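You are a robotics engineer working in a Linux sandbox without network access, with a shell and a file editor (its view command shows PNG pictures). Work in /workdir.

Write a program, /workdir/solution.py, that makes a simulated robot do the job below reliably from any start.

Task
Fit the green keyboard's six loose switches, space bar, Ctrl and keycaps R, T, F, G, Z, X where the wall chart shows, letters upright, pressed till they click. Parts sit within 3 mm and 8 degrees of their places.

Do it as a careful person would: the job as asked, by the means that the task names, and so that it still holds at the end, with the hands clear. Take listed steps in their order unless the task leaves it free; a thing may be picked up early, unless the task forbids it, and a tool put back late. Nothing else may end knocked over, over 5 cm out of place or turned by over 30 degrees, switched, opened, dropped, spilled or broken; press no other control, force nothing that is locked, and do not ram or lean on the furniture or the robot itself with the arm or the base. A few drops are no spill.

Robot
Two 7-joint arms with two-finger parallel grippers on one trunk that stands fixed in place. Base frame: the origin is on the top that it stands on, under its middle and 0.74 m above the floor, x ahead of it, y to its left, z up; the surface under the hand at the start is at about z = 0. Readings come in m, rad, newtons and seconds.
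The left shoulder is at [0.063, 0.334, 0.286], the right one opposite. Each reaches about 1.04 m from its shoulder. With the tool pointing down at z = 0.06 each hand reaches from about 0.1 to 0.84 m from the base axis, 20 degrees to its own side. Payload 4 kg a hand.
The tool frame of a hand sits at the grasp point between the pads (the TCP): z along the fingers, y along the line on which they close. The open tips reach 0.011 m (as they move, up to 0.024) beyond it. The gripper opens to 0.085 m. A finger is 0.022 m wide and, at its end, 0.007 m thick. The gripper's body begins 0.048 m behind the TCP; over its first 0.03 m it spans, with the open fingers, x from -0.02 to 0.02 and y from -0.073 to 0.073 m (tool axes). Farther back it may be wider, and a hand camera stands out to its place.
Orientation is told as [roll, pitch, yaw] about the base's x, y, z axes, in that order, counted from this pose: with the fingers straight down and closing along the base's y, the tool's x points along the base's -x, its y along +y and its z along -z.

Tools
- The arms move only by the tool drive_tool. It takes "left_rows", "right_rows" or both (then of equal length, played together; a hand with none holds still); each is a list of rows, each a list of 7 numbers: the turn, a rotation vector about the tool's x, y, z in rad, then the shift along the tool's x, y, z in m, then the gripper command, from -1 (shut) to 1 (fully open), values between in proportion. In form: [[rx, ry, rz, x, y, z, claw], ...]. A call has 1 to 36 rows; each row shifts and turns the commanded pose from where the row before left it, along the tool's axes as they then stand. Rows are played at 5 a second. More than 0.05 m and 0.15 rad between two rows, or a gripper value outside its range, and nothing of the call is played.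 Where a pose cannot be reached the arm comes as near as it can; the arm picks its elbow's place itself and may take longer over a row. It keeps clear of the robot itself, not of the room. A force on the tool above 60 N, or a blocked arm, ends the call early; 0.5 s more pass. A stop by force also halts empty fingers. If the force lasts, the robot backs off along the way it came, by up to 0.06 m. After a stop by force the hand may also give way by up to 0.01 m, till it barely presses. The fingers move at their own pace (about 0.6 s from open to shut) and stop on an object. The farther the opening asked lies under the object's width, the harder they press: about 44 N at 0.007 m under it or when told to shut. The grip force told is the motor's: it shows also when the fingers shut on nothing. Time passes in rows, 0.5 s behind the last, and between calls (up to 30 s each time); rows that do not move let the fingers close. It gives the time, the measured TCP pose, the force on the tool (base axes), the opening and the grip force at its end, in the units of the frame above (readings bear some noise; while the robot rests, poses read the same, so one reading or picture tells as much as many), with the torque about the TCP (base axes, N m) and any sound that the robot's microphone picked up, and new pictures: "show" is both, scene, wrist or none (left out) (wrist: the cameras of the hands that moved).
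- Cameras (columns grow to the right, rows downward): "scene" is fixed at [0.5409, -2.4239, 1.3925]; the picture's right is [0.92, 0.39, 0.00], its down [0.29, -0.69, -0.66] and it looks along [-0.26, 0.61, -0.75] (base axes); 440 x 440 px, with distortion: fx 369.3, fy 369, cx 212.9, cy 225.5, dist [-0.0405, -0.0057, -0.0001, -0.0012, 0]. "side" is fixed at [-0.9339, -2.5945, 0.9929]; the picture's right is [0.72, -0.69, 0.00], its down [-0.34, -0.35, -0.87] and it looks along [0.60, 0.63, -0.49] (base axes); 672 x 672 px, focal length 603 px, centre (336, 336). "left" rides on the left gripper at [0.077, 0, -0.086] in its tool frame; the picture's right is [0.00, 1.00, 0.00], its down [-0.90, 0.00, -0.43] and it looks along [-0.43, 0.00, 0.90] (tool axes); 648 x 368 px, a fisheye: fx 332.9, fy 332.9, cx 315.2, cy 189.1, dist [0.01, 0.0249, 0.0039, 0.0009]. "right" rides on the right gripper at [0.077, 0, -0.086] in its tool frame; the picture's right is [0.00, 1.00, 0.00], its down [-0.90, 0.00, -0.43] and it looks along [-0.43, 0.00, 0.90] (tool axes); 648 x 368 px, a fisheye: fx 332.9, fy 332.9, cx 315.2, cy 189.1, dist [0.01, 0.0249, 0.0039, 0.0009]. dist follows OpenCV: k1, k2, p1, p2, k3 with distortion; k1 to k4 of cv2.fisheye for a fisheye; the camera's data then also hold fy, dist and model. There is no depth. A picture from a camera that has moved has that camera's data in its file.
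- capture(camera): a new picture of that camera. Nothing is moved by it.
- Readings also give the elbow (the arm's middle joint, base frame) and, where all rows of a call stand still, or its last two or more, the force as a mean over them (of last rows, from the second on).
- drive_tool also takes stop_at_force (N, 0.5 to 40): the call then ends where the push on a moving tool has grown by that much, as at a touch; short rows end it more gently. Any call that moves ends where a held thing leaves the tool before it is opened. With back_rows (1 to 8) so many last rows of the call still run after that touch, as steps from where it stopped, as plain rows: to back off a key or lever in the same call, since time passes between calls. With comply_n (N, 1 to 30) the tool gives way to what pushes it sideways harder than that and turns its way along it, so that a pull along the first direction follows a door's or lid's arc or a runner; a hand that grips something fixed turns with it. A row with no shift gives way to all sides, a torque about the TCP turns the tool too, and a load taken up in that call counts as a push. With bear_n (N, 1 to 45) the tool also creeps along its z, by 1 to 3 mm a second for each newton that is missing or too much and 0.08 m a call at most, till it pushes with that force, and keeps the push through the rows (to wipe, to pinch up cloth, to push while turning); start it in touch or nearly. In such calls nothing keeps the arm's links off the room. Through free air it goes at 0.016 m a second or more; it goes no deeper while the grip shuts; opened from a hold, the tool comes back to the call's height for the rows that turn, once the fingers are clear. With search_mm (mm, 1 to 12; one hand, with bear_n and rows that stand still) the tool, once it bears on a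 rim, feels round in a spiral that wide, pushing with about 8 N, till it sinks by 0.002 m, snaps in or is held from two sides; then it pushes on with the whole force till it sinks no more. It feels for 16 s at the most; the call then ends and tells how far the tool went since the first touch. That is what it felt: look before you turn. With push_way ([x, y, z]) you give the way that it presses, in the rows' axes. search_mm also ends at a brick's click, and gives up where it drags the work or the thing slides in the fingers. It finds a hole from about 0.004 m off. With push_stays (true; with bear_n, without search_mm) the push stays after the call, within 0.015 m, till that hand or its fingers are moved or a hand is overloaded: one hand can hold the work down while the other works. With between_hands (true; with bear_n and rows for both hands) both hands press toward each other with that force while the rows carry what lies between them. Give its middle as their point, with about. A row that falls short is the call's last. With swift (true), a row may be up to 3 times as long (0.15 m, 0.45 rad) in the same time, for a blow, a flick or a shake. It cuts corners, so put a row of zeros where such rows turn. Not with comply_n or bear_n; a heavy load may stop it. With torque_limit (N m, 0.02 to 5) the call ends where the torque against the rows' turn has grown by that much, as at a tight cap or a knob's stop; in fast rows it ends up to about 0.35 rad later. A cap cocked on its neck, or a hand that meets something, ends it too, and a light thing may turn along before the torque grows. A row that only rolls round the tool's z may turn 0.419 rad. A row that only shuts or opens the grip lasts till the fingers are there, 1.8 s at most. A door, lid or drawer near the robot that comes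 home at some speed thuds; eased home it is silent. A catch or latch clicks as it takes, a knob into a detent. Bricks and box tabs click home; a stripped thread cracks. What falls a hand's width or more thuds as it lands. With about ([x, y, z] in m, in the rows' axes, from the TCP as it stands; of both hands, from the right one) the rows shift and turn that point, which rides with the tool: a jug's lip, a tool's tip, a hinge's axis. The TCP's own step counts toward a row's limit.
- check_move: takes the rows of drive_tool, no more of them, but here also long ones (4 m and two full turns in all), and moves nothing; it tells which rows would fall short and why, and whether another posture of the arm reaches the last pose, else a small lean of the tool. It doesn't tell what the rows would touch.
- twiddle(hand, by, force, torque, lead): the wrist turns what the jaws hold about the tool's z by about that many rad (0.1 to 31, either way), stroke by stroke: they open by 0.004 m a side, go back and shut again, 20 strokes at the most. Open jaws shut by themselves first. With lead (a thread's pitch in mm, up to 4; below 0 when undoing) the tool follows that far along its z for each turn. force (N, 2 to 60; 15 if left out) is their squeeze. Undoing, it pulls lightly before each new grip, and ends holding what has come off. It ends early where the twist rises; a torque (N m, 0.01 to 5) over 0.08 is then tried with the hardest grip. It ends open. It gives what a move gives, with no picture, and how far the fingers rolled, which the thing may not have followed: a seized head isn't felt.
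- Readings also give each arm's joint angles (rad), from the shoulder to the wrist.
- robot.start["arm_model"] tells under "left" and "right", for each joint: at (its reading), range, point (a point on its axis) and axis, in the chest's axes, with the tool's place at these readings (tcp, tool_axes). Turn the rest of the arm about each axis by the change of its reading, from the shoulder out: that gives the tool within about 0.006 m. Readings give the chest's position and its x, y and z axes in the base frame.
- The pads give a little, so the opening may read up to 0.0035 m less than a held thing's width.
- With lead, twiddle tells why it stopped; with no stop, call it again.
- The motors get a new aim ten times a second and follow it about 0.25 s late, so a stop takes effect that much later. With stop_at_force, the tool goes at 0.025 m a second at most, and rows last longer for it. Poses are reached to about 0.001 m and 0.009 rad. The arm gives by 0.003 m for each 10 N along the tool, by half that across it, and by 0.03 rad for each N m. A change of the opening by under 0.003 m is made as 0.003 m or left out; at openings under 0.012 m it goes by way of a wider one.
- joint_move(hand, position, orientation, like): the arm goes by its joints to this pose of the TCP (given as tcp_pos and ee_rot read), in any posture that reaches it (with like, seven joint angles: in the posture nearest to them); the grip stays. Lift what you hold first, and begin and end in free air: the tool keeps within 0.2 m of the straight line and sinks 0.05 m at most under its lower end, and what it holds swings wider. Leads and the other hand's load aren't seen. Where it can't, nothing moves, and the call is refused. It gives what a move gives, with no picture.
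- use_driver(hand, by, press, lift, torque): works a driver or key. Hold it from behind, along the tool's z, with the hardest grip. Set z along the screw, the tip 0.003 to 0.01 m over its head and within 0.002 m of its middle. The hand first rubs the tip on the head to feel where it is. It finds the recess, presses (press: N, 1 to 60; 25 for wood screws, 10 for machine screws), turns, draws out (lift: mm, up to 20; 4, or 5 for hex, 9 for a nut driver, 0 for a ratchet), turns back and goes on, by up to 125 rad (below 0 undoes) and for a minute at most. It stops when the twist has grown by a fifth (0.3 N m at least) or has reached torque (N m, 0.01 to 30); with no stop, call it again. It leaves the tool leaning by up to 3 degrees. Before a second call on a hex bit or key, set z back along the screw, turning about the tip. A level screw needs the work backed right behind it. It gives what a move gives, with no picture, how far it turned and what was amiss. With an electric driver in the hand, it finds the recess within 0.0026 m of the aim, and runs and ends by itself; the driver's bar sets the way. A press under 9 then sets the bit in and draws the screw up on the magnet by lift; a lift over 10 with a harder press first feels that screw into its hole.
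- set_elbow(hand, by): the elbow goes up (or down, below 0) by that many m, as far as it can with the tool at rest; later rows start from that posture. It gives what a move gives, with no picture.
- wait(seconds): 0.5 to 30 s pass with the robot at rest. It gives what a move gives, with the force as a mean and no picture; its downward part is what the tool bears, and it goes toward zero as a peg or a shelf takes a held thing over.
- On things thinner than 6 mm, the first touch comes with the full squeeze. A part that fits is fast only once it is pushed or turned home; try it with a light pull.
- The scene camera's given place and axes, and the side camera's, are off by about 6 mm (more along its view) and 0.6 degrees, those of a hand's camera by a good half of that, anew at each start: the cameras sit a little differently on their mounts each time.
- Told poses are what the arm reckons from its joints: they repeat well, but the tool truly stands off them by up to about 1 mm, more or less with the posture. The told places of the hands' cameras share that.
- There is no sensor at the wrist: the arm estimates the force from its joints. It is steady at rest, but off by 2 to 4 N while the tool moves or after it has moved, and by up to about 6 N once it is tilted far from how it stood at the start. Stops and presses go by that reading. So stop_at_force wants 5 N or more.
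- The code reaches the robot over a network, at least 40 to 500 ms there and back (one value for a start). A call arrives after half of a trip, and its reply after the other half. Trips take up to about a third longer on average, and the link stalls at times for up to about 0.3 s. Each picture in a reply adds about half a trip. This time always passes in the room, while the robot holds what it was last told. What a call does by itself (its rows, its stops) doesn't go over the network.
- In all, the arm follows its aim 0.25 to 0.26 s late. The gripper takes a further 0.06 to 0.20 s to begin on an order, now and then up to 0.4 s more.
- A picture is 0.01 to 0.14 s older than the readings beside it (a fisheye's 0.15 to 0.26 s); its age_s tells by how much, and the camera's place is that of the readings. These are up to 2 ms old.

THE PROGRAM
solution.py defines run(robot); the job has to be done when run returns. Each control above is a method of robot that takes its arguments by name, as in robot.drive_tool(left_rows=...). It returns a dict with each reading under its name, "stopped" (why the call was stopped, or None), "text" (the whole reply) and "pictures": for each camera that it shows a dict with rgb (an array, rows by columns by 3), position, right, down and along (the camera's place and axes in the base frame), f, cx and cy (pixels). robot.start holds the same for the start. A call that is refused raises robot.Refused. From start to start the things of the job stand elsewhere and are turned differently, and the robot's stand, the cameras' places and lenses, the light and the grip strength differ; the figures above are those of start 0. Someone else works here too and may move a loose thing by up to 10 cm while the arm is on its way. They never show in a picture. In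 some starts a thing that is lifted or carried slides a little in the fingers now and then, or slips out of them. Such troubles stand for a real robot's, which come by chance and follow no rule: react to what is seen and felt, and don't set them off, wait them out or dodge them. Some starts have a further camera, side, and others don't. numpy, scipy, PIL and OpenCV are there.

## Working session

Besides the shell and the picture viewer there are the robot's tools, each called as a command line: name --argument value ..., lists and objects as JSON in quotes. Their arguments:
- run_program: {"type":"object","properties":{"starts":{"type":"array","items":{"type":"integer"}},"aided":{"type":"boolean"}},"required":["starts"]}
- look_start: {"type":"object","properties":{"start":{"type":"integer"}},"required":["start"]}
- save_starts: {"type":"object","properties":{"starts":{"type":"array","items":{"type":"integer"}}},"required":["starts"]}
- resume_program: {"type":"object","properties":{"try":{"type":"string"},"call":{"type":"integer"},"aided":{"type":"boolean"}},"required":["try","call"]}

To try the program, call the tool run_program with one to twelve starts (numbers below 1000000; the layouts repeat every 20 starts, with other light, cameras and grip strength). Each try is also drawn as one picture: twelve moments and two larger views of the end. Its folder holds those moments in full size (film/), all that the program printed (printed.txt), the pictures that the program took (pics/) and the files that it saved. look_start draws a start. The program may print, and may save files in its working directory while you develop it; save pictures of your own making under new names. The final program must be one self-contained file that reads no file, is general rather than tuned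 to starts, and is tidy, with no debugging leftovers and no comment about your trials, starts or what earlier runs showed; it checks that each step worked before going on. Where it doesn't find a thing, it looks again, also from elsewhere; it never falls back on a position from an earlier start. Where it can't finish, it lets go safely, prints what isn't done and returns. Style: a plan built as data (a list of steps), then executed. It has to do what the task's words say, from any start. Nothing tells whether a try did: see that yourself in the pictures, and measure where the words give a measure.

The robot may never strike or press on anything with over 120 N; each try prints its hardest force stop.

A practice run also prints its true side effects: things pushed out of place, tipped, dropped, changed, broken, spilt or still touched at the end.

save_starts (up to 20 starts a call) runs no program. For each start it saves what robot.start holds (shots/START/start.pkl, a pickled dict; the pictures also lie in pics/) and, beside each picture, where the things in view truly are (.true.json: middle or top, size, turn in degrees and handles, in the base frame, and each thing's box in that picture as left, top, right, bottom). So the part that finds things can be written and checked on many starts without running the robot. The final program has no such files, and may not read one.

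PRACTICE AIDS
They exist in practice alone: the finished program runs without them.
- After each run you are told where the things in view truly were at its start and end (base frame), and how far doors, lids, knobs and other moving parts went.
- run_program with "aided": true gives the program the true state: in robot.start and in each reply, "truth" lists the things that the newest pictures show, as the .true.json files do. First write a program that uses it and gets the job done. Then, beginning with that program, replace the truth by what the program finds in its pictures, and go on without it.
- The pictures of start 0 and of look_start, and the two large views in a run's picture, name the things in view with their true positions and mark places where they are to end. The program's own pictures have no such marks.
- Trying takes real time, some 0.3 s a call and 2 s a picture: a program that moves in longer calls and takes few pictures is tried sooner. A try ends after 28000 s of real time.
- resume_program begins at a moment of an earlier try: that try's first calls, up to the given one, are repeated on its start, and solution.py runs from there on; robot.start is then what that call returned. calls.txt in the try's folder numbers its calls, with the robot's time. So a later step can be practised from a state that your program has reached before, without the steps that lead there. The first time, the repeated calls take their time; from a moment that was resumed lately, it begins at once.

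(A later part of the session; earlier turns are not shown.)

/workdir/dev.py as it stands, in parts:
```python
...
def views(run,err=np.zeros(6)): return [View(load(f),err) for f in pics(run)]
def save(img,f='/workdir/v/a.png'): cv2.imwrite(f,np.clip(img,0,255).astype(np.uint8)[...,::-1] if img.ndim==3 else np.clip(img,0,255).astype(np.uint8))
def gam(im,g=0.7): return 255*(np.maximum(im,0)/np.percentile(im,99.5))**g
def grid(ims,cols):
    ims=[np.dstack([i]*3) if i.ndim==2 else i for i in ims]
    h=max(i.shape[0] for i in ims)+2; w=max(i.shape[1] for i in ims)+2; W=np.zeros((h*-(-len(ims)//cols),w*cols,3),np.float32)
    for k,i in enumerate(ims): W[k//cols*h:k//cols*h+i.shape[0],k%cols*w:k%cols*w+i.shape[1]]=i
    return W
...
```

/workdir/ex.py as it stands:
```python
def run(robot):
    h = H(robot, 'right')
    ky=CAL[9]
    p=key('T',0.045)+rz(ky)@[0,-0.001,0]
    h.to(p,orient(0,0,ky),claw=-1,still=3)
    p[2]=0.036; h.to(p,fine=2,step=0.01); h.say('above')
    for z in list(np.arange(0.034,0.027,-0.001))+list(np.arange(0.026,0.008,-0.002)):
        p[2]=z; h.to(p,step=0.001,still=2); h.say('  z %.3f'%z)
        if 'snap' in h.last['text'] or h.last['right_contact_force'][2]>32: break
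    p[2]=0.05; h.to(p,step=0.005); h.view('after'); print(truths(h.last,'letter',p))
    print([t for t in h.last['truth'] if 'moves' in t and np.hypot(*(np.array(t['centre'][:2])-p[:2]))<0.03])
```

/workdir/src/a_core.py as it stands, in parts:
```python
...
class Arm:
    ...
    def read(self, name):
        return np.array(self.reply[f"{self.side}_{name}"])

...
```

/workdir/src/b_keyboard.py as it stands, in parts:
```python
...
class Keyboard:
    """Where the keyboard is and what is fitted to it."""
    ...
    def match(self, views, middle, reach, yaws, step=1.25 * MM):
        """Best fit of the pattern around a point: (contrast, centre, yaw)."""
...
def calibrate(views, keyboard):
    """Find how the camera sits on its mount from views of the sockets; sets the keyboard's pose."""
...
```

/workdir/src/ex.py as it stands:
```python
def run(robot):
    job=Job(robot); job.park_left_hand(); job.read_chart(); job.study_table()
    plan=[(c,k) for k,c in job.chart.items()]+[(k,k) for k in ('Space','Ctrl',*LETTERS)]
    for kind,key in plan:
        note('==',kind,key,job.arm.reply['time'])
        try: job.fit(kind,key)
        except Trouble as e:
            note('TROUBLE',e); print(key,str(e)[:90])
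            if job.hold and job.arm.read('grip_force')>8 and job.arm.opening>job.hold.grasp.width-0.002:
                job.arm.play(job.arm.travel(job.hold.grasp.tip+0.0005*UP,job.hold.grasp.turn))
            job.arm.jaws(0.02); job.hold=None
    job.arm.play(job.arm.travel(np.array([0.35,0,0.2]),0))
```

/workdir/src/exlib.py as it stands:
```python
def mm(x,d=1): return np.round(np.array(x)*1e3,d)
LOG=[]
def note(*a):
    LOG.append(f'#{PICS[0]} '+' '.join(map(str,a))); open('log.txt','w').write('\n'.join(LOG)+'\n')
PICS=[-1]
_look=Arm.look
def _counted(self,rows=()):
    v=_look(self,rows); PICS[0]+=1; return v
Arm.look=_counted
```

run_program --starts '[60,74,70]'

```text
start 60: the program ran to its end; ended at 1047 s after 623 calls; force stops 0; side effects: none; picture: runs/022_start60/film.png
truly, at the start (base frame, m): red key switch middle [0.388, 0.069, 0.01], turned -118.0 degrees; red key switch middle [0.392, 0.035, 0.01], turned -96.0 degrees; red key switch middle [0.398, 0.003, 0.01], turned -85.0 degrees; red key switch middle [0.42, 0.073, 0.01], turned -69.0 degrees; brown key switch middle [0.424, 0.042, 0.01], turned -72.0 degrees; brown key switch middle [0.429, 0.006, 0.01], turned -74.0 degrees; letter keycap middle [0.384, 0.22, 0.009], turned -73.0 degrees; letter keycap middle [0.38, 0.184, 0.009], turned -99.0 degrees; letter keycap middle [0.379, 0.151, 0.009], turned -78.0 degrees; letter keycap middle [0.419, 0.217, 0.009], turned -93.0 degrees; letter keycap middle [0.417, 0.182, 0.009], turned -77.0 degrees; letter keycap middle [0.413, 0.146, 0.009], turned -84.0 degrees; space bar middle [0.442, -0.115, 0.005], turned -39.0 degrees; control keycap middle [0.331, -0.145, 0.005], turned 2.0 degrees; kettle lid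 middle [0.611, 0.404, 0.215], turned to -0.0 degrees (shut 0.0, open 82.0); keycap middle [0.52, -0.03, 0.028], turned -81.0 degrees
truly, at the end (base frame, m): red key switch middle [0.389, 0.07, 0.01], turned -118.0 degrees; red key switch middle [0.392, 0.037, 0.01], turned -97.0 degrees; red key switch middle [0.398, 0.004, 0.01], turned -84.0 degrees; red key switch middle [0.42, 0.074, 0.01], turned -69.0 degrees; brown key switch middle [0.425, 0.045, 0.01], turned -72.0 degrees; brown key switch middle [0.431, 0.008, 0.01], turned -74.0 degrees; letter keycap middle [0.386, 0.224, 0.009], turned -74.0 degrees; letter keycap middle [0.293, 0.132, 0.028], turned -87.0 degrees; letter keycap middle [0.273, 0.145, 0.028], turned -87.0 degrees; letter keycap middle [0.274, 0.126, 0.028], turned -85.0 degrees; letter keycap middle [0.252, 0.191, 0.028], turned -88.0 degrees; letter keycap middle [0.253, 0.172, 0.028], turned -84.0 degrees; space bar middle [0.237, 0.112, 0.028], turned -90.0 degrees; control keycap middle [0.231, 0.231, 0.028], turned -91.0 degrees; equals key socket middle [0.318, 0.009, 0.007], slid to -0.0 (shut 0.0, open 0.0); back key socket middle [0.32, -0.019, 0.007], slid to -0.0 (shut 0.0, open 0.0)
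truly, parts that move: kettle lid turns from 0 (shut) to 82 (open) degrees: -0 at the start, -0 to -0 on the way, -0 at the end; desk fan vanes turns from 0 (shut) to 180 (open) degrees: 0 at the start, 0 to 0 on the way, 0 at the end; right key socket slides from 0 (shut) to 0 (open) mm: -0 at the start, -0 to -0 on the way, -0 at the end; end key socket slides from 0 (shut) to 0 (open) mm: -0 at the start, -0 to -0 on the way, -0 at the end; minus key socket slides from 0 (shut) to 0 (open) mm: -0 at the start, -0 to -0 on the way, -0 at the end; zero key socket slides from 0 (shut) to 0 (open) mm: -0 at the start, -0 to -0 on the way, -0 at the end; quote key socket slides from 0 (shut) to 0 (open) mm: -0 at the start, -0 to -0 on the way, -0 at the end; shift key socket slides from 0 (shut) to 0 (open) mm: -0 at the start, -0 to -0 on the way, -0 at the end
0 the switch does not sink into the socket of 0
- the switch does not sink into the socket of -
= the red is not seen in the jaws
Back the switch does not sink into the socket of Back
Home the switch does not sink into the socket of Home
O the switch does not sink into the socket of O
R the R is not felt where it was seen

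start 74: the program ran to its end; ended at 999 s after 658 calls; force stops 0; side effects: none; picture: runs/022_start74/film.png
truly, at the start (base frame, m): red key switch middle [0.388, 0.019, 0.01], turned -118.0 degrees; red key switch middle [0.392, -0.015, 0.01], turned -96.0 degrees; red key switch middle [0.398, -0.047, 0.01], turned -85.0 degrees; red key switch middle [0.42, 0.023, 0.01], turned -69.0 degrees; brown key switch middle [0.424, -0.008, 0.01], turned -72.0 degrees; brown key switch middle [0.429, -0.044, 0.01], turned -74.0 degrees; letter keycap middle [0.381, 0.169, 0.009], turned -70.0 degrees; letter keycap middle [0.379, 0.133, 0.009], turned -96.0 degrees; letter keycap middle [0.379, 0.101, 0.009], turned -75.0 degrees; letter keycap middle [0.416, 0.168, 0.009], turned -90.0 degrees; letter keycap middle [0.416, 0.133, 0.009], turned -75.0 degrees; letter keycap middle [0.414, 0.097, 0.009], turned -81.0 degrees; space bar middle [0.349, -0.217, 0.005], turned 128.0 degrees; control keycap middle [0.365, -0.129, 0.005], turned 86.0 degrees; kettle lid middle [0.611, 0.354, 0.215], turned to -0.0 degrees (shut 0.0, open 82.0); lid middle [0.71, 0.15, 0.21], turned -90.0 degrees
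truly, at the end (base frame, m): red key switch middle [0.315, -0.003, 0.014], turned -87.0 degrees; red key switch middle [0.317, -0.041, 0.014], turned -87.0 degrees; red key switch middle [0.399, -0.046, 0.01], turned -86.0 degrees; red key switch middle [0.422, 0.023, 0.01], turned -69.0 degrees; brown key switch middle [0.425, -0.006, 0.01], turned -73.0 degrees; brown key switch middle [0.296, 0.006, 0.014], turned -87.0 degrees; letter keycap middle [0.386, 0.174, 0.009], turned -90.0 degrees; letter keycap middle [0.292, 0.082, 0.028], turned -87.0 degrees; letter keycap middle [0.273, 0.095, 0.028], turned -88.0 degrees; letter keycap middle [0.274, 0.076, 0.028], turned -88.0 degrees; letter keycap middle [0.251, 0.142, 0.028], turned -88.0 degrees; letter keycap middle [0.252, 0.123, 0.028], turned -88.0 degrees; space bar middle [0.236, 0.062, 0.028], turned 89.0 degrees; control keycap middle [0.231, 0.181, 0.028], turned -96.0 degrees; zero key socket middle [0.315, -0.003, 0.007], slid to -0.0 (shut 0.0, open 0.0); minus key socket middle [0.316, -0.022, 0.007], slid to -0.0 (shut 0.0, open 0.0)
truly, parts that move: kettle lid turns from 0 (shut) to 82 (open) degrees: -0 at the start, -0 to -0 on the way, -0 at the end; home key socket slides from 0 (shut) to 0 (open) mm: -0 at the start, -0 to -0 on the way, -0 at the end; right key socket slides from 0 (shut) to 0 (open) mm: -0 at the start, -0 to -0 on the way, -0 at the end; end key socket slides from 0 (shut) to 0 (open) mm: -0 at the start, -0 to -0 on the way, -0 at the end; switch stem slides from 0 (shut) to 3 (open) mm: -0 at the start, -0 to 3.2 on the way, -0 at the end; minus key socket slides from 0 (shut) to 0 (open) mm: -0 at the start, -0 to -0 on the way, -0 at the end; zero key socket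 slides from 0 (shut) to 0 (open) mm: -0 at the start, -0 to -0 on the way, -0 at the end; quote key socket slides from 0 (shut) to 0 (open) mm: -0 at the start, -0 to -0 on the way, -0 at the end
- the jaws did not close on the part
Back the switch does not sink into the socket of Back
Home the switch does not sink into the socket of Home
R the R is not seen in the jaws

start 70: the program ran to its end; ended at 844 s after 499 calls; force stops 0; side effects: none; picture: runs/022_start70/film.png
truly, at the start (base frame, m): red key switch middle [0.338, 0.119, 0.01], turned -118.0 degrees; red key switch middle [0.342, 0.085, 0.01], turned -96.0 degrees; red key switch middle [0.348, 0.053, 0.01], turned -85.0 degrees; red key switch middle [0.37, 0.123, 0.01], turned -69.0 degrees; brown key switch middle [0.374, 0.092, 0.01], turned -72.0 degrees; brown key switch middle [0.379, 0.056, 0.01], turned -74.0 degrees; letter keycap middle [0.339, 0.262, 0.009], turned -73.0 degrees; letter keycap middle [0.336, 0.226, 0.009], turned -99.0 degrees; letter keycap middle [0.334, 0.193, 0.009], turned -78.0 degrees; letter keycap middle [0.374, 0.259, 0.009], turned -93.0 degrees; letter keycap middle [0.373, 0.224, 0.009], turned -77.0 degrees; letter keycap middle [0.368, 0.188, 0.009], turned -84.0 degrees; space bar middle [0.344, -0.068, 0.005], turned -112.0 degrees; control keycap middle [0.258, -0.06, 0.005], turned 119.0 degrees; kettle lid middle [0.561, 0.454, 0.215], turned to -0.0 degrees (shut 0.0, open 82.0); kettle middle [0.56, 0.426, 0.114], turned -90.0 degrees
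truly, at the end (base frame, m): red key switch middle [0.266, 0.095, 0.014], turned -87.0 degrees; red key switch middle [0.267, 0.076, 0.014], turned -87.0 degrees; red key switch middle [0.267, 0.057, 0.014], turned -87.0 degrees; red key switch middle [0.25, 0.024, 0.019], turned -127.0 degrees; brown key switch middle [0.366, 0.06, 0.012], turned -152.0 degrees; brown key switch middle [0.246, 0.104, 0.014], turned -87.0 degrees; letter keycap middle [0.346, 0.265, 0.009], turned -87.0 degrees; letter keycap middle [0.242, 0.18, 0.028], turned -87.0 degrees; letter keycap middle [0.223, 0.193, 0.028], turned -87.0 degrees; letter keycap middle [0.223, 0.174, 0.028], turned -87.0 degrees; letter keycap middle [0.201, 0.239, 0.028], turned -87.0 degrees; letter keycap middle [0.202, 0.22, 0.028], turned -87.0 degrees; space bar middle [0.186, 0.16, 0.028], turned -90.0 degrees; control keycap middle [0.18, 0.279, 0.028], turned -90.0 degrees; home key socket middle [0.27, 0.0, 0.007], slid to -0.0 (shut 0.0, open 0.0); keycap middle [0.47, 0.02, 0.028], turned -81.0 degrees
truly, parts that move: kettle lid turns from 0 (shut) to 82 (open) degrees: -0 at the start, -0 to -0 on the way, -0 at the end; desk fan vanes turns from 0 (shut) to 180 (open) degrees: 0 at the start, 0 to 0 on the way, 0 at the end; volume down button slides from 0 (shut) to 2 (open) mm: -0 at the start, -0 to -0 on the way, -0 at the end; page down key socket slides from 0 (shut) to 0 (open) mm: -0 at the start, -0 to -0 on the way, -0 at the end; page up key socket slides from 0 (shut) to 0 (open) mm: -0 at the start, -0 to -0 on the way, -0 at the end; minus key socket slides from 0 (shut) to 0 (open) mm: -0 at the start, -0 to -0 on the way, -0 at the end; zero key socket slides from 0 (shut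) to 0 (open) mm: -0 at the start, -0 to -0 on the way, -0 at the end; quote key socket slides from 0 (shut) to 0 (open) mm: -0 at the start, -0 to -0 on the way, -0 at the end
Back the right arm stopped: stopped in row 9 (right hand): the held thing left the tool; the co
Home the right arm stopped: stopped in row 7 (right hand): the held thing left the tool; the co
R something is in the fingers' way
```

```bash
cd /workdir; for s in 60 74 70; do echo "--- $s"; grep -E "sunk|hold|TROUBLE" runs/022_start$s/log.txt | awk '/sunk|TROUBLE/ || NR<16' | cut -c1-250 | head -16; grep -A9 "== R R" runs/022_start$s/log.txt | cut -c1-150; done; grep -B5 "did not close" runs/022_start74/log.txt; grep -E "in2|shut" runs/022_start70/log.txt | cut -c1-60| tr '\n' ';'
```

```text
--- 60
#15   hold [ 4.9 -0.1 -3.3] [ 3.7  0.2 -3.3] 1.0 0.0
#15   not sunk 2.0 3.1 0.9|0.1 0.6 0.9|0.1 0.7 0.9|0.0 0.7 0.9|0.0 0.7 0.9|-0.1 0.8 0.9|-0.2 0.7 0.9|-0.2 0.9 0.9|0.1 1.1 0.9|0.2 0.7 0.9|0.2 0.6 0.9|0.2 0.7 0.9|0.0 0.6 0.9|0.0 0.7 0.9|0.1 0.8 0.9|-0.4 0.5 0.9|-0.3 0.6 0.9|-0.3 0.6 0.9|0.2 0.4 0.9|0
#16   hold [ 3.7  0.2 -3.3] [ 3.7  0.2 -3.3] 1.0 0.001
#16   not sunk 1.9 2.6 0.9|0.6 0.7 1.0|0.6 0.7 1.0|-0.4 0.9 0.9|-0.4 1.0 0.9|-0.1 0.8 0.9|0.0 0.9 0.9|0.1 0.9 0.9|0.1 0.7 0.9|-0.1 0.5 0.9|-0.1 0.5 0.9|0.0 0.5 0.9|-0.1 0.4 0.9|-0.2 0.3 0.8|-0.1 0.3 0.8|0.0 0.4 0.9|0.1 0.3 0.8|0.0 0.2 0.9|0.1 0.3 0.9
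#16 TROUBLE the switch does not sink into the socket of 0
#19   hold [ 2.6  0.1 -3.6] [ 2.1 -0.2 -3.6] 0.75 -0.001
#19   not sunk 1.9 3.4 1.0|0.2 0.4 1.0|0.3 0.4 1.0|0.1 0.3 1.0|-0.0 0.3 0.9|-0.0 0.3 0.9|-0.0 0.4 1.0|-0.0 0.3 1.0|-0.0 0.4 1.0|-0.1 0.3 0.9|-0.0 0.5 0.9|-0.0 0.4 0.9|-0.1 0.4 0.9|-0.1 0.4 0.9|-0.0 0.6 0.9|-0.1 0.5 0.9|-0.0 0.5 0.9|-0.0 0.7 0.9|-0.1 
#20   hold [ 2.1 -0.2 -3.6] [ 2.1 -0.2 -3.6] 0.69 -0.001
#20   not sunk 1.7 3.6 0.8|0.2 0.8 0.8|0.3 0.8 0.8|0.3 0.7 0.8|-0.7 1.1 1.0|0.4 0.6 0.9|0.4 0.5 0.9|-0.5 0.9 0.9|-0.1 0.9 0.9|-0.0 1.0 0.9|0.2 1.1 0.7|0.1 0.8 0.7|0.2 0.8 0.7|0.2 0.8 0.7|0.1 0.8 0.7|0.1 0.8 0.7|-0.0 0.5 0.7|0.1 0.8 0.7|-0.1 0.6 0.7|-
#20 TROUBLE the switch does not sink into the socket of -
#23   hold [ 0.5  0.2 -2.6] [-0.5 -0.3 -2.6] 0.33 -0.003
#23 TROUBLE the red is not seen in the jaws
#26   hold [ 0.1  0.3 -2.7] [ 0.4  0.2 -2.7] 1.0 0.024
#26   not sunk 1.7 3.0 0.9|-0.0 0.6 0.9|-0.0 0.5 0.9|0.1 0.5 0.9|0.2 0.5 0.9|0.3 0.5 0.9|0.2 0.5 0.9|0.1 0.4 0.9|0.1 0.3 0.9|0.0 0.3 0.9|0.0 0.3 0.9|0.1 0.3 0.9|0.1 0.3 0.9|-0.0 0.2 0.9|0.0 0.2 0.9|0.0 0.2 0.9|-0.1 0.2 0.9|-0.1 0.2 0.9|0.0 0.2 0.9|0.
#27   hold [ 0.4  0.2 -2.7] [ 0.4  0.2 -2.7] 1.0 0.019
#27   not sunk 2.1 3.3 0.9|0.2 0.7 1.1|0.2 0.5 1.0|0.1 0.4 1.0|0.2 0.5 1.1|0.1 0.4 1.1|-0.0 0.3 1.1|-0.0 0.3 1.0|-0.1 0.2 1.1|-0.0 0.2 1.1|0.1 0.4 1.0|-0.0 0.2 1.1|-0.0 0.2 1.1|-0.4 0.1 1.0|-0.3 0.2 0.9|0.5 0.2 0.7|0.5 0.3 0.7|0.0 0.5 0.7|0.0 0.6 0.7
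#43 == R R 758.3
#44  seen R ('R', 0.92)
#45 TROUBLE the R is not felt where it was seen
#45 == T T 770.0
#46  seen T ('T', 0.95)
#47  pick T seen-shift [-0.3  0.1  0.3] turn [0. 0. 0.] clear [2.1]
#47   in [-0.2 -0.1  0.5] 0.9
#47   shut [-0.3  0.   0.4] 16.1 17.1
#48   kb 0.37 [1. 0.]
#48   hold [ 0.3  0.  -4.6] [ 1.   0.5 -4.6] 0.96 0.006
--- 74
#15   hold [ 4.3 -0.3 -3. ] [ 2.5  0.3 -3. ] 1.0 -0.006
#15   not sunk 0.9 2.3 1.8|-0.1 0.7 1.8|0.2 0.3 1.8|0.1 0.2 1.8|-0.1 -0.0 1.8|-0.2 -0.0 1.8|0.0 0.1 1.8|0.2 -0.6 1.8|0.0 0.1 1.8|0.8 0.3 1.8|0.3 -0.0 1.8|0.1 -0.7 1.7|-0.1 -0.7 1.7|-0.2 0.5 1.9|-0.4 -0.1 1.8|-0.4 -0.1 1.8|0.5 -0.2 1.6|-0.4 -0.4 1.8|-
#16   hold [ 2.5  0.3 -3. ] [ 2.5  0.3 -3. ] 1.0 -0.001
#16   sunk 16 1.0 2.5 1.7|-0.0 0.1 1.6|-0.1 -0.0 1.6|-0.0 0.2 1.6|0.3 -0.2 1.6|0.2 -0.2 1.6|-0.7 -0.1 1.6|0.1 -0.2 1.6|0.5 0.3 1.7|-0.0 0.1 1.7|-0.6 -0.3 1.6|0.2 -0.4 1.6|-0.5 0.6 1.7|-0.3 0.7 1.7|-0.0 -0.2 1.6|0.0 -0.1 1.6|-1.0 0.6 0.0
#19 TROUBLE the jaws did not close on the part
#22   hold [-0.4 -0.3 -2.9] [-0.4  0.3 -2.9] 1.0 -0.003
#22   not sunk 0.9 2.1 1.6|0.4 1.1 1.6|0.1 0.2 1.2|-0.2 0.1 1.2|-0.1 0.2 1.2|-0.1 0.2 1.2|-0.1 0.3 1.2|0.0 0.3 1.3|0.1 -0.0 1.3|-0.0 -0.0 1.3|0.1 -0.0 1.3|0.2 -0.0 1.3|-0.0 0.1 1.2|-0.1 -0.0 1.3|-0.0 0.1 1.2|-0.0 0.1 1.2|-0.0 0.2 1.2|0.2 0.2 1.2|0.1 
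#23   hold [-0.4  0.3 -2.9] [-0.5  0.3 -2.9] 1.0 -0.005
#23   sunk 4 0.7 2.1 1.3|-0.2 1.4 1.3|0.1 0.1 1.5|0.2 0.1 1.5|-1.0 0.3 -0.1
#27   hold [-0.1 -0.2 -2.5] [ 0.   0.2 -2.5] 1.0 -0.007
#27   not sunk 0.9 2.4 1.7|0.4 0.2 1.6|-0.6 0.0 1.6|-0.3 0.1 1.6|0.3 0.2 1.6|0.1 0.2 1.6|0.1 0.2 1.6|0.2 0.3 1.6|0.1 0.2 1.6|0.2 0.3 1.6|0.1 -0.3 1.6|-0.0 -0.4 1.7|0.3 -0.2 1.7|-0.5 -0.5 1.6|0.1 0.3 1.6|-0.4 0.9 1.5|-0.4 0.5 1.6|-0.1 0.6 1.5|1.0 -0.4
#28   hold [ 0.   0.2 -2.5] [ 0.   0.2 -2.5] 1.0 -0.001
#28   not sunk 0.7 2.4 1.6|0.3 0.5 1.3|0.2 0.5 1.3|0.2 0.5 1.3|-0.1 0.6 1.7|0.0 0.5 1.7|0.0 0.4 1.6|0.1 0.4 1.6|-0.1 0.4 1.6|-0.1 0.5 1.6|0.3 0.5 1.7|-0.4 0.3 1.7|-0.1 0.3 1.6|-0.1 0.4 1.6|0.2 0.3 1.7|0.2 0.1 1.6|0.3 0.1 1.6|-0.0 0.1 1.7|-0.1 0.2 1.7
#28 TROUBLE the switch does not sink into the socket of Back
#31   hold [-0.4 -0.1 -3.8] [-0.4  0.2 -3.8] 0.97 -0.011
#31   not sunk 0.7 2.3 1.4|0.4 0.6 1.5|0.1 0.5 1.5|0.1 0.6 1.5|0.0 0.6 1.5|-0.2 0.6 1.3|-0.3 0.7 1.3|-0.1 0.6 1.3|-0.0 0.5 1.3|-0.0 0.6 1.3|-0.0 0.6 1.3|0.2 0.6 1.3|0.2 0.7 1.3|0.2 0.7 1.3|0.2 0.1 1.5|-0.4 0.2 1.5|-0.3 0.2 1.5|-0.3 0.3 1.5|-0.0 0.4 1
#45 == R R 712.3
#46  seen R ('R', 0.92)
#47  pick R seen-shift [ 0.2  0.  -0.3] turn [-90.   0.   0.] clear [0.3 1.6]
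#47   in [ 0.2  0.2 -0.6] 6.2
#47   in2 [ 0.2 -0.   0.2] 1.4 17.2
#47   shut [ 0.3  0.1 -0.1] 16.0 20.7
#48   kb 0.19 [ 0.5 -0. ]
#48   hold [ 4.7 -0.1 -4.1] [ 9.   0.2 -4.1] 0.48 0.04
#48 TROUBLE the R is not seen in the jaws
#48 == T T 751.1
--- 70
#15   hold [ 5.   0.6 -3.2] [ 4.5 -0.  -3.2] 1.0 0.009
#15   sunk 12 2.2 1.8 0.8|-0.4 -0.5 1.2|0.1 0.6 1.0|0.0 0.2 1.0|-0.1 -0.5 0.9|-0.1 -0.6 0.9|0.7 0.1 0.9|0.6 0.2 0.9|0.1 -0.2 0.9|-0.2 0.1 0.9|-0.4 -0.2 0.9|0.4 -0.4 0.9|-1.1 -0.5 -1.4
#19   hold [-0.3  0.1 -2.7] [-0.6 -0.  -2.7] 1.0 0.007
#19   sunk 4 1.9 1.7 -0.2|0.5 -0.2 -0.1|0.4 -0.2 -0.1|-0.8 -0.0 -0.3|0.4 0.0 -2.5
#23   hold [ 0.4  0.2 -2.5] [-0.2 -0.  -2.5] 1.0 0.011
#23   sunk 1 1.7 1.7 -0.3|-0.0 -0.1 -3.3
#26 TROUBLE the right arm stopped: stopped in row 9 (right hand): the held thing left the tool; the commanded pose is now the measured one
#28 TROUBLE the right arm stopped: stopped in row 7 (right hand): the held thing left the tool; the commanded pose is now the measured one
#31   hold [-0.3  0.6 -2.4] [-1.  -0.  -2.4] 1.0 0.002
#31   sunk 1 1.1 1.0 0.2|-0.2 0.2 -1.3
#35   hold [-0.5 -0.  -6.1] [-0.9 -0.9 -6.1] 0.72 -0.006
#39   hold [-0.5  0.1 -5.9] [-0.2 -0.1 -5.9] 0.8 0.032
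#42 TROUBLE something is in the fingers' way
#45   hold [ 0.6  0.  -4.6] [-0.3  0.  -4.6] 0.96 0.001
#49   hold [ 1.6  0.  -4.4] [ 0.3  0.3 -4.4] 0.94 0.02
#40 == R R 497.2
#41  seen R ('R', 0.94)
#42  pick R seen-shift [ 0.5 -0.2 -0.4] turn [-90.   0.   0.] clear [-0.1  1.2]
#42   in [-0.   0.4 -0.6] 3.1
#42   in2 [ 0.7  0.2 -2. ] 3.0 17.2
#42 TROUBLE something is in the fingers' way
#42 == T T 535.8
#43  seen T ('T', 0.97)
#44  pick T seen-shift [-0.1  0.  -0.3] turn [0. 0. 0.] clear [2.1]
#44   in [-0.5 -0.2  0.6] -3.2
#17 == red - 166.2
#18  seen red ('red', 0.88)
#19  pick red seen-shift [-0.8 -0.  -0.2] turn [0. 0. 0.] clear [3.3]
#19   in [-0.   0.1  0.2] 1.1
#19   shut [-0.7  0.8 -3. ] 8.8 4.9
#19 TROUBLE the jaws did not close on the part
#14   shut [-0.  -0.6  0.3] 13.3 18.1;#18   shut [ 0.3 -0.1 -0.2] 12.9 19.2;#22   shut [-0.4 -0.2 -0.1] 12.9 18.6;#26   shut [ 0.4 -0.   0.7] 12.9 19.1;#28   shut [-0.3  0.1  0.4] 12.9 17.1;#30   shut [ 0.3 -0.6 -0.2] 12.9 17.8;#34   shut [0.5 0.  0.1] 16.0 17.3;#38   shut [ 0.5 -0.1 -0.1] 20.7 17.6;#42   in2 [ 0.7  0.2 -2. ] 3.0 17.2;#44   shut [-0.6 -0.   0.4] 16.0 16.9;#48   in2 [ 0.9 -0.1  0.4] -2.0 16.8;#48   shut [ 0.9 -0.   0.2] 16.0 17.3;#52   in2 [-0.2 -1.4  0.7] -3.2 16.8;#52   shut [-0.2 -1.4  0.6] 16.0 17.8;#56   shut [ 0.5  0.2 -0.2] 16.0 17.3;#60   in2 [-0.5 -0.3  0.6] -0.3 16.8;#60   shut [-0.5 -0.3  0.6] 16.0 17.4;
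```

```bash
cd /workdir; for s in 60 74 70; do echo "--- $s"; grep -E "press" runs/022_start$s/log.txt | cut -c1-130 | sed 's/heard: //g' | head -7;  grep -E "pick (red|brown)" runs/022_start$s/log.txt | cut -c1-60| tr '\n' ';'; done
cat > /tmp/t.py <<'E'
exec(open('/workdir/dev.py').read())
for r in ('021_start60','022_start60','021_start74','022_start74','022_start70'):
    V=views(r); k=Keyboard(); sc,k.centre,k.yaw=k.match(V[1:5],np.array([0.3,0.05,0]),0.25,np.arange(-0.1,0.2,0.06)); sc,k.centre,k.yaw=k.match([V[5]],k.centre,0.05,k.yaw+np.arange(-5,6)*0.02)
    e=calibrate(V[6:13],k); print(r,mm(e[:3],2),mm(e[3:]),mm(k.centre,2),k.yaw); np.save(f'runs/{r}/cal.npy',np.r_[e,k.centre,k.yaw])
ims=[]
for r,I in (('022_start60',(15,19,23,26)),('022_start74',(15,22,27,48)),('022_start70',(15,19,23,31))):
    V=views(r)
    ims+=[cv2.resize(gam(V[i].rgb[175:265,260:370]),None,fx=3,fy=3,interpolation=cv2.INTER_CUBIC) for i in I]
save(grid(ims,4))
E
python3 /tmp/t.py
```

```text
--- 60
#39   press snap [(17.6, 9.2), (17.5, 14.7), (17.4, 18.8), (17.3, 22.8), (16.2, 25.1)]
#43   press snap [(17.5, 6.9), (17.3, 12.0), (17.2, 15.2), (16.2, 16.7)]
#49   press snap [(17.5, 10.1), (17.3, 13.8), (16.3, 15.9)]
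#53   press snap [(17.3, 6.6), (17.1, 11.8), (16.1, 14.4)]
#57   press snap [(17.3, 10.6), (17.1, 14.1), (16.1, 17.0)]
#61   press snap [(17.6, 9.2), (17.4, 13.9), (17.2, 15.4), (16.2, 17.2)]
#65   press snap [(17.7, 7.0), (17.4, 11.9), (17.2, 15.5), (16.3, 18.3)]
#14  pick red seen-shift [-0.1  0.4  0.1] turn [-0.  0.  0.];#18  pick red seen-shift [-0.4 -0.1  0.2] turn [0. 0. 0.] cl;#22  pick red seen-shift [-0.6  0.6 -0.2] turn [0. 0. 0.] cl;#25  pick red seen-shift [-0.5 -0.5  0.2] turn [0. 0. 0.] cl;#29  pick brown seen-shift [-1.1 -0.2  0.1] turn [-0.  0.  0;#33  pick brown seen-shift [-0.8 -0.4  0.1] turn [0. 0. 0.] ;--- 74
#17   press clicksnap [(7.8, 9.9), (6.9, 14.9)]
#24   press clicksnap [(7.8, 10.8), (7.0, 16.6)]
#37   press clicksnap [(7.9, 10.7), (7.1, 15.9)]
#41   press snap [(18.0, 10.6), (17.9, 17.0), (17.8, 19.1), (17.7, 23.3), (16.9, 27.1)]
#45   press snap [(18.1, 8.5), (17.9, 13.5), (16.9, 16.1)]
#52   press snap [(17.9, 9.3), (17.8, 12.9), (16.8, 16.0)]
#56   press snap [(17.9, 9.7), (16.8, 13.7)]
#14  pick red seen-shift [-0.9  0.3 -0.1] turn [0. 0. 0.] cl;#19  pick red seen-shift [-0.8 -0.  -0.2] turn [0. 0. 0.] cl;#21  pick red seen-shift [-0.5 -0.1 -0.4] turn [-0.  0.  0.];#26  pick red seen-shift [-0.8 -0.8 -0.2] turn [-0.  0.  0.];#30  pick brown seen-shift [-0.8 -0.7 -0.1] turn [0. 0. 0.] ;#34  pick brown seen-shift [-1.3 -1.1 -0. ] turn [0. 0. 0.] ;--- 70
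#16   press clicksnap [(6.1, 6.4), (5.9, 10.3), (5.8, 14.1), (5.0, 16.6)]
#20   press clicksnap [(6.2, 2.5), (5.9, 8.7), (5.2, 11.0)]
#24   press clicksnap [(6.3, 2.0), (5.9, 8.3), (5.2, 10.4)]
#32   press clicksnap [(6.3, 5.2), (6.1, 9.7), (5.1, 11.9)]
#36   press snap [(16.6, 2.6), (16.4, 8.3), (16.3, 12.1), (15.8, 15.9), (15.8, 19.3), (14.8, 21.3)]
#40   press snap [(16.1, 3.4), (16.0, 6.8), (15.9, 9.7), (15.8, 12.3), (14.9, 14.3)]
#46   press snap [(16.3, 3.5), (16.1, 7.8), (16.0, 10.9), (15.0, 12.8)]
#14  pick red seen-shift [ 0.5  0.1 -0.3] turn [-0.  0.  0.];#18  pick red seen-shift [ 0.1  0.1 -0. ] turn [0. 0. 0.] cl;#22  pick red seen-shift [ 0.1  0.  -0.1] turn [-0.  0.  0.];#26  pick red seen-shift [ 0.2 -0.1  0.1] turn [0. 0. 0.] cl;#28  pick brown seen-shift [0.1 0.  0.1] turn [0. 0. 0.] cle;#30  pick brown seen-shift [-0.   0.4  0.1] turn [0. 0. 0.] ;021_start60 [ 0.03 -1.42 -1.85] [-11.7   4.9  -4. ] [274.61  90.85  13.68] 0.05215857770780013
022_start60 [ 0.25 -1.85 -1.31] [-13.7   3.3  -3.4] [274.88  90.75  13.06] 0.0513409370263733
021_start74 [-1.01 -1.26 -0.22] [ 0.  11.5 -4.6] [275.15  40.66  13.32] 0.05641319765712961
022_start74 [ 0.97 -1.67  0.86] [ 0.2 -0.4  3. ] [276.06  40.46  12.12] 0.045908658766348455
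022_start70 [-0.29 -0.57  0.61] [-1.7 -2.5 -4.9] [225.51 138.39  13.91] 0.053083047738880514
```

View /workdir/v/a.png

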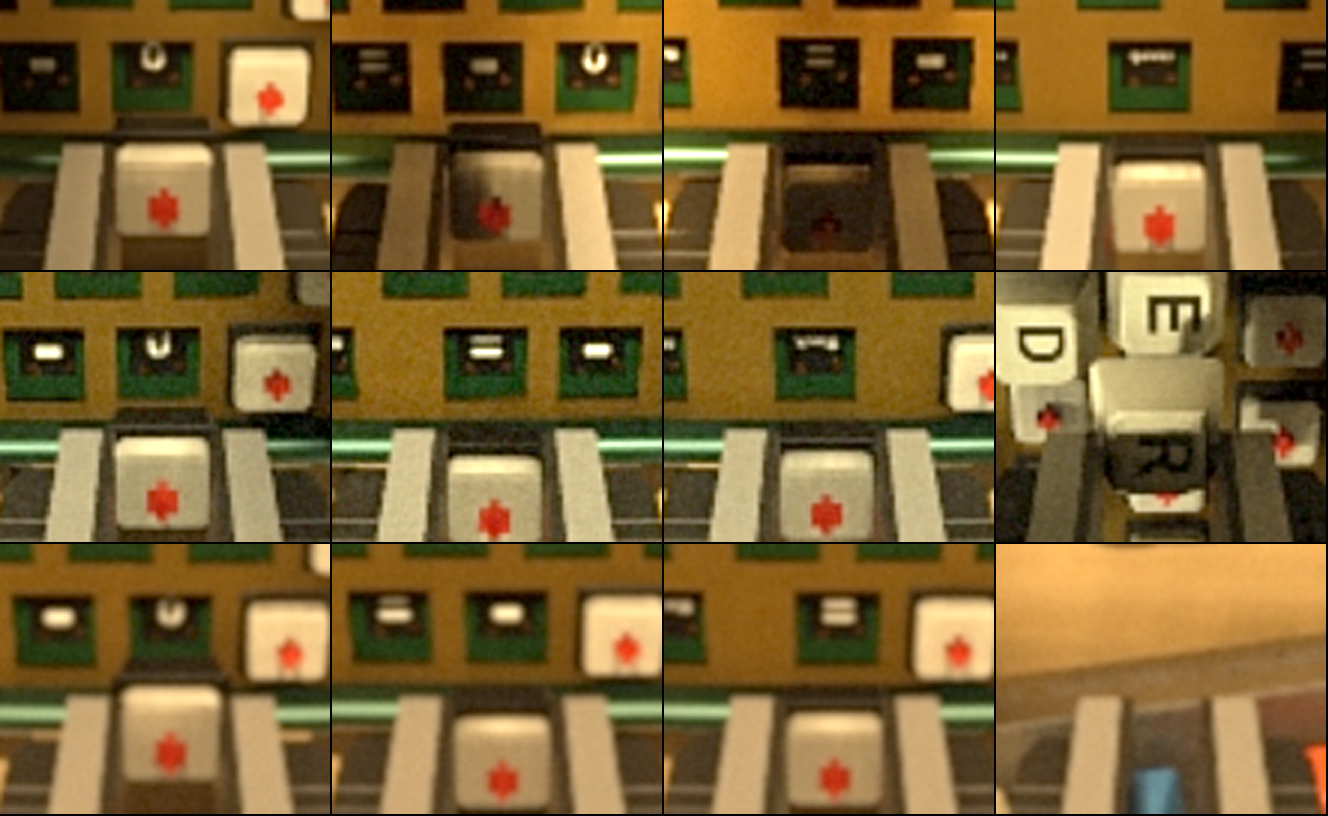

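```bash
cd /workdir && wc -l src/*.py && cat mk.sh && cat src/a_core.py
```

```text
  228 src/a_core.py
  230 src/b_keyboard.py
  252 src/c_parts.py
   55 src/d_chart.py
   91 src/e_grasps.py
   12 src/ex.py
    9 src/exlib.py
  336 src/f_job.py
 1213 total
cat src/[a-h]_*.py src/exlib.py src/ex.py > solution.py
"""Fit the loose switches and keycaps to the keyboard as the wall chart shows.

The right hand does the work and its camera does the measuring; the left hand is
parked.  Lengths are in metres and angles in radians, in the robot's base frame.
"""
from dataclasses import dataclass, replace
from itertools import product

import cv2
import numpy as np
from scipy import ndimage
from scipy.optimize import least_squares
from scipy.spatial.transform import Rotation

MM = 0.001
UP = np.array([0.0, 0.0, 1.0])
DOWN = np.diag([-1.0, 1.0, -1.0])
TIP = 24 * MM                                # fingertips beyond the TCP, jaws nearly shut
CARRY_HEIGHT = 50 * MM                       # of the fingertips; a held part clears the keycaps
CAMERA_MOUNT = np.array([0.077, 0.0, -0.086])
CAMERA_AXES = Rotation.from_rotvec([0, -0.4445, 0]).as_matrix() @ np.array(
    [[0.0, -1.0, 0.0], [1.0, 0.0, 0.0], [0.0, 0.0, 1.0]])


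class Trouble(Exception):
    """A step did not work out."""


def spin(yaw):
    c, s = np.cos(yaw), np.sin(yaw)
    return np.array([[c, -s, 0.0], [s, c, 0.0], [0.0, 0.0, 1.0]])


def attitude(yaw=0.0, pitch=0.0, roll=0.0):
    """Tool axes for an orientation as the robot tells it."""
    return Rotation.from_euler("xyz", [roll, pitch, yaw]).as_matrix() @ DOWN


def full_turn(turn):
    """[yaw, lean, roll] of a turn that may be given as a yaw alone."""
    return np.array([turn, 0.0, 0.0] if np.isscalar(turn) else turn, float)


def wrap(angle, period=2 * np.pi):
    return (angle + period / 2) % period - period / 2


def at_height(point, z):
    return np.array([point[0], point[1], z])


def apart(a, b):
    """Distance of two points as seen from above."""
    return float(np.hypot(a[0] - b[0], a[1] - b[1]))


# ---------------------------------------------------------------- pictures

class View:
    """A picture of a hand's fisheye camera, with the camera's pose."""

    GRIPPER = np.array([[262, 208], [364, 208], [398, 262], [470, 300], [535, 368],
                        [90, 368], [155, 300], [228, 262]], np.int32)

    def __init__(self, picture, mount_error=np.zeros(6)):
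        self.picture = picture
        self.rgb = picture["rgb"].astype(np.float32)
        axes = np.column_stack([picture["right"], picture["down"], picture["along"]])
        self.told_axes = Rotation.from_matrix(axes).as_matrix()
        self.told_place = np.array(picture["position"])
        self.tool_axes = self.told_axes @ CAMERA_AXES.T
        self.tcp = self.told_place - self.tool_axes @ CAMERA_MOUNT
        self.tip = self.tcp + TIP * self.tool_axes[:, 2]
        self.yaw = np.arctan2(-self.tool_axes[0, 1], self.tool_axes[1, 1])
        self.free = np.zeros(self.rgb.shape[:2], np.uint8)
        self.free[3:-3, 3:-3] = 1
        cv2.fillPoly(self.free, [self.GRIPPER], 0)
        self.correct(mount_error)

    def correct(self, mount_error):
        self.axes = self.told_axes @ Rotation.from_rotvec(mount_error[3:]).as_matrix()
        self.place = self.told_place + self.told_axes @ mount_error[:3]
        return self

    def project(self, points):
        pic, k = self.picture, self.picture["dist"]
        local = (points - self.place) @ self.axes
        radius = np.hypot(local[..., 0], local[..., 1]) + 1e-12
        angle = np.arctan2(radius, local[..., 2])
        a2 = angle * angle
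        scale = angle * (1 + a2 * (k[0] + a2 * (k[1] + a2 * (k[2] + a2 * k[3])))) / radius
        return np.stack([pic["f"] * local[..., 0] * scale + pic["cx"],
                         pic["fy"] * local[..., 1] * scale + pic["cy"]], -1)

    def on_level(self, point, z):
        """The point at height z that is seen in line with the given one."""
        ray = point - self.place
        return self.place + ray * (z - self.place[2]) / ray[2]

    def sample(self, points):
        """Colours at a 2-D array of points."""
        pixels = self.project(points).astype(np.float32)
        return np.maximum(cv2.remap(self.rgb, pixels, None, cv2.INTER_CUBIC), 0)

    def shows(self, points):
        """Which points lie in the picture and clear of the gripper."""
        pixels = np.rint(self.project(points)).astype(int)
        rows, columns = self.free.shape
        return self.free[np.clip(pixels[..., 1], 0, rows - 1),
                         np.clip(pixels[..., 0], 0, columns - 1)] > 0


def patch(centre, yaw, half_width, half_height, step):
    """Grid of points on a level plane; the yaw's direction is up in it."""
    across, along = (np.arange(-round(h / step), round(h / step) + 1) * step
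                     for h in (half_width, half_height))
    axes = spin(yaw)
    return centre - across[None, :, None] * axes[:, 1] - along[:, None, None] * axes[:, 0]


# ---------------------------------------------------------------- motion

class Arm:
    """Moves one hand's fingertips to absolute poses: a point and [yaw, lean, roll]."""

    def __init__(self, robot, side):
        self.robot, self.side = robot, side
        self.mount_error = np.zeros(6)
        self.claw, self.turn = 1.0, np.zeros(3)
        self.heard = ""
        self.reply = robot.start
        self.offset, self.looks = np.zeros(3), 0      # from the told TCP to the camera's idea of it
        self.resync()

    def read(self, name):
        return np.array(self.reply[f"{self.side}_{name}"])

    @property
    def axes(self):
        return attitude(*self.read("ee_rot")[::-1])

    @property
    def tip(self):
        """Where the fingertips are, in the frame of the camera's told poses."""
        return self.read("tcp_pos") + self.offset + TIP * self.axes[:, 2]

    @property
    def opening(self):
        return float(self.read("opening"))

    def resync(self):
        """Take the measured pose as the commanded one."""
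        self.aim, self.trim = self.tip, np.zeros(3)
        self.turn = self.turn + wrap(self.read("ee_rot")[::-1] - self.turn)

    def row(self, start, end):
        before, after = attitude(*start[3:]), attitude(*end[3:])
        turn = Rotation.from_matrix(before.T @ after).as_rotvec()
        shift = before.T @ (end[:3] - start[:3] - TIP * (after - before)[:, 2])
        return [*map(float, turn), *map(float, shift), self.claw]

    def rows(self, tip, turn=None, step=0.04):
        """Rows that take the fingertips along a straight line; a turn may be a yaw alone."""
        start = np.array([*self.aim, *self.turn])
        self.aim, self.turn = tip + self.trim, self.turn if turn is None else full_turn(turn)
        way = np.array([*self.aim, *self.turn]) - start
        count = int(np.ceil(max(np.linalg.norm(way[:3]) / step, np.linalg.norm(way[3:]) / 0.13, 1e-6)))
        return [self.row(start + way * k / count, start + way * (k + 1) / count) for k in range(count)]

    def play(self, rows, rest=1, **options):
        rows = rows + [[0.0] * 6 + [self.claw]] * rest
        for first in range(0, len(rows), 36):
            self.reply = self.robot.drive_tool(**{self.side + "_rows": rows[first:first + 36]},
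                                               **(options if first + 36 >= len(rows) else {}))
            self.heard += " ".join(line for line in self.reply["text"].splitlines() if line.startswith("heard"))
            if self.reply["stopped"]:
                self.resync()
                raise Trouble(f"the {self.side} arm stopped: {self.reply['stopped']}")

    def move(self, tip, turn=None, step=0.04, rest=1):
        self.play(self.rows(tip, turn, step), rest)

    def set_jaws(self, width):
        """Ask for an opening; the next rows carry the order."""
        self.claw = float(np.clip(width / 0.0425 - 1, -1, 1))

    def jaws(self, width, rest=3):
        self.set_jaws(width)
        self.play([], rest)

    def settle(self, tip, turn=None, tolerance=0.25 * MM, tries=4):
        """Move to a point in free air and take out what the joints' friction leaves."""
        self.move(tip, turn, step=0.01)
        for _ in range(tries):
            error = tip - self.tip
            if np.linalg.norm(error) < tolerance:
                break
            self.trim = np.clip(self.trim + 0.7 * error, -1.5 * MM, 1.5 * MM)
            self.move(tip)

    def lower_to(self, tip):
        """Creep down to a point without overshooting it; tells whether it is reached."""
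        self.move(tip + 0.6 * MM * UP, step=1.5 * MM)
        for _ in range(5):
            short = self.tip[2] - tip[2]
            if short < 0.15 * MM:
                break
            self.move(self.aim - self.trim - min(short, 0.5 * MM) * UP)
        return self.tip[2] < tip[2] + 0.7 * MM

    def travel(self, tip, turn, height=CARRY_HEIGHT):
        """Rows that go up, across at a safe height and down."""
        self.trim = np.zeros(3)
        rows = self.rows(at_height(self.aim, height), step=0.015) if self.aim[2] < height - MM else []
        rows += self.rows(at_height(tip, max(height, tip[2])), turn, 0.03)
        return rows + (self.rows(tip, step=0.015) if tip[2] < height else [])

    def look(self, rows=()):
        """Play rows that end in free air, and take a picture."""
        self.play(list(rows), 2, show="wrist")
        view = View(self.reply["pictures"][self.side], self.mount_error)
        self.looks += 1
        change = (view.tcp - self.read("tcp_pos") - self.offset) / self.looks
        self.offset, self.aim = self.offset + change, self.aim + change
        if np.linalg.norm(self.aim - self.tip) > 3 * MM:
            note('off aim', mm(self.aim - self.tip), self.reply["text"][:300])
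            self.resync()
        return view
```

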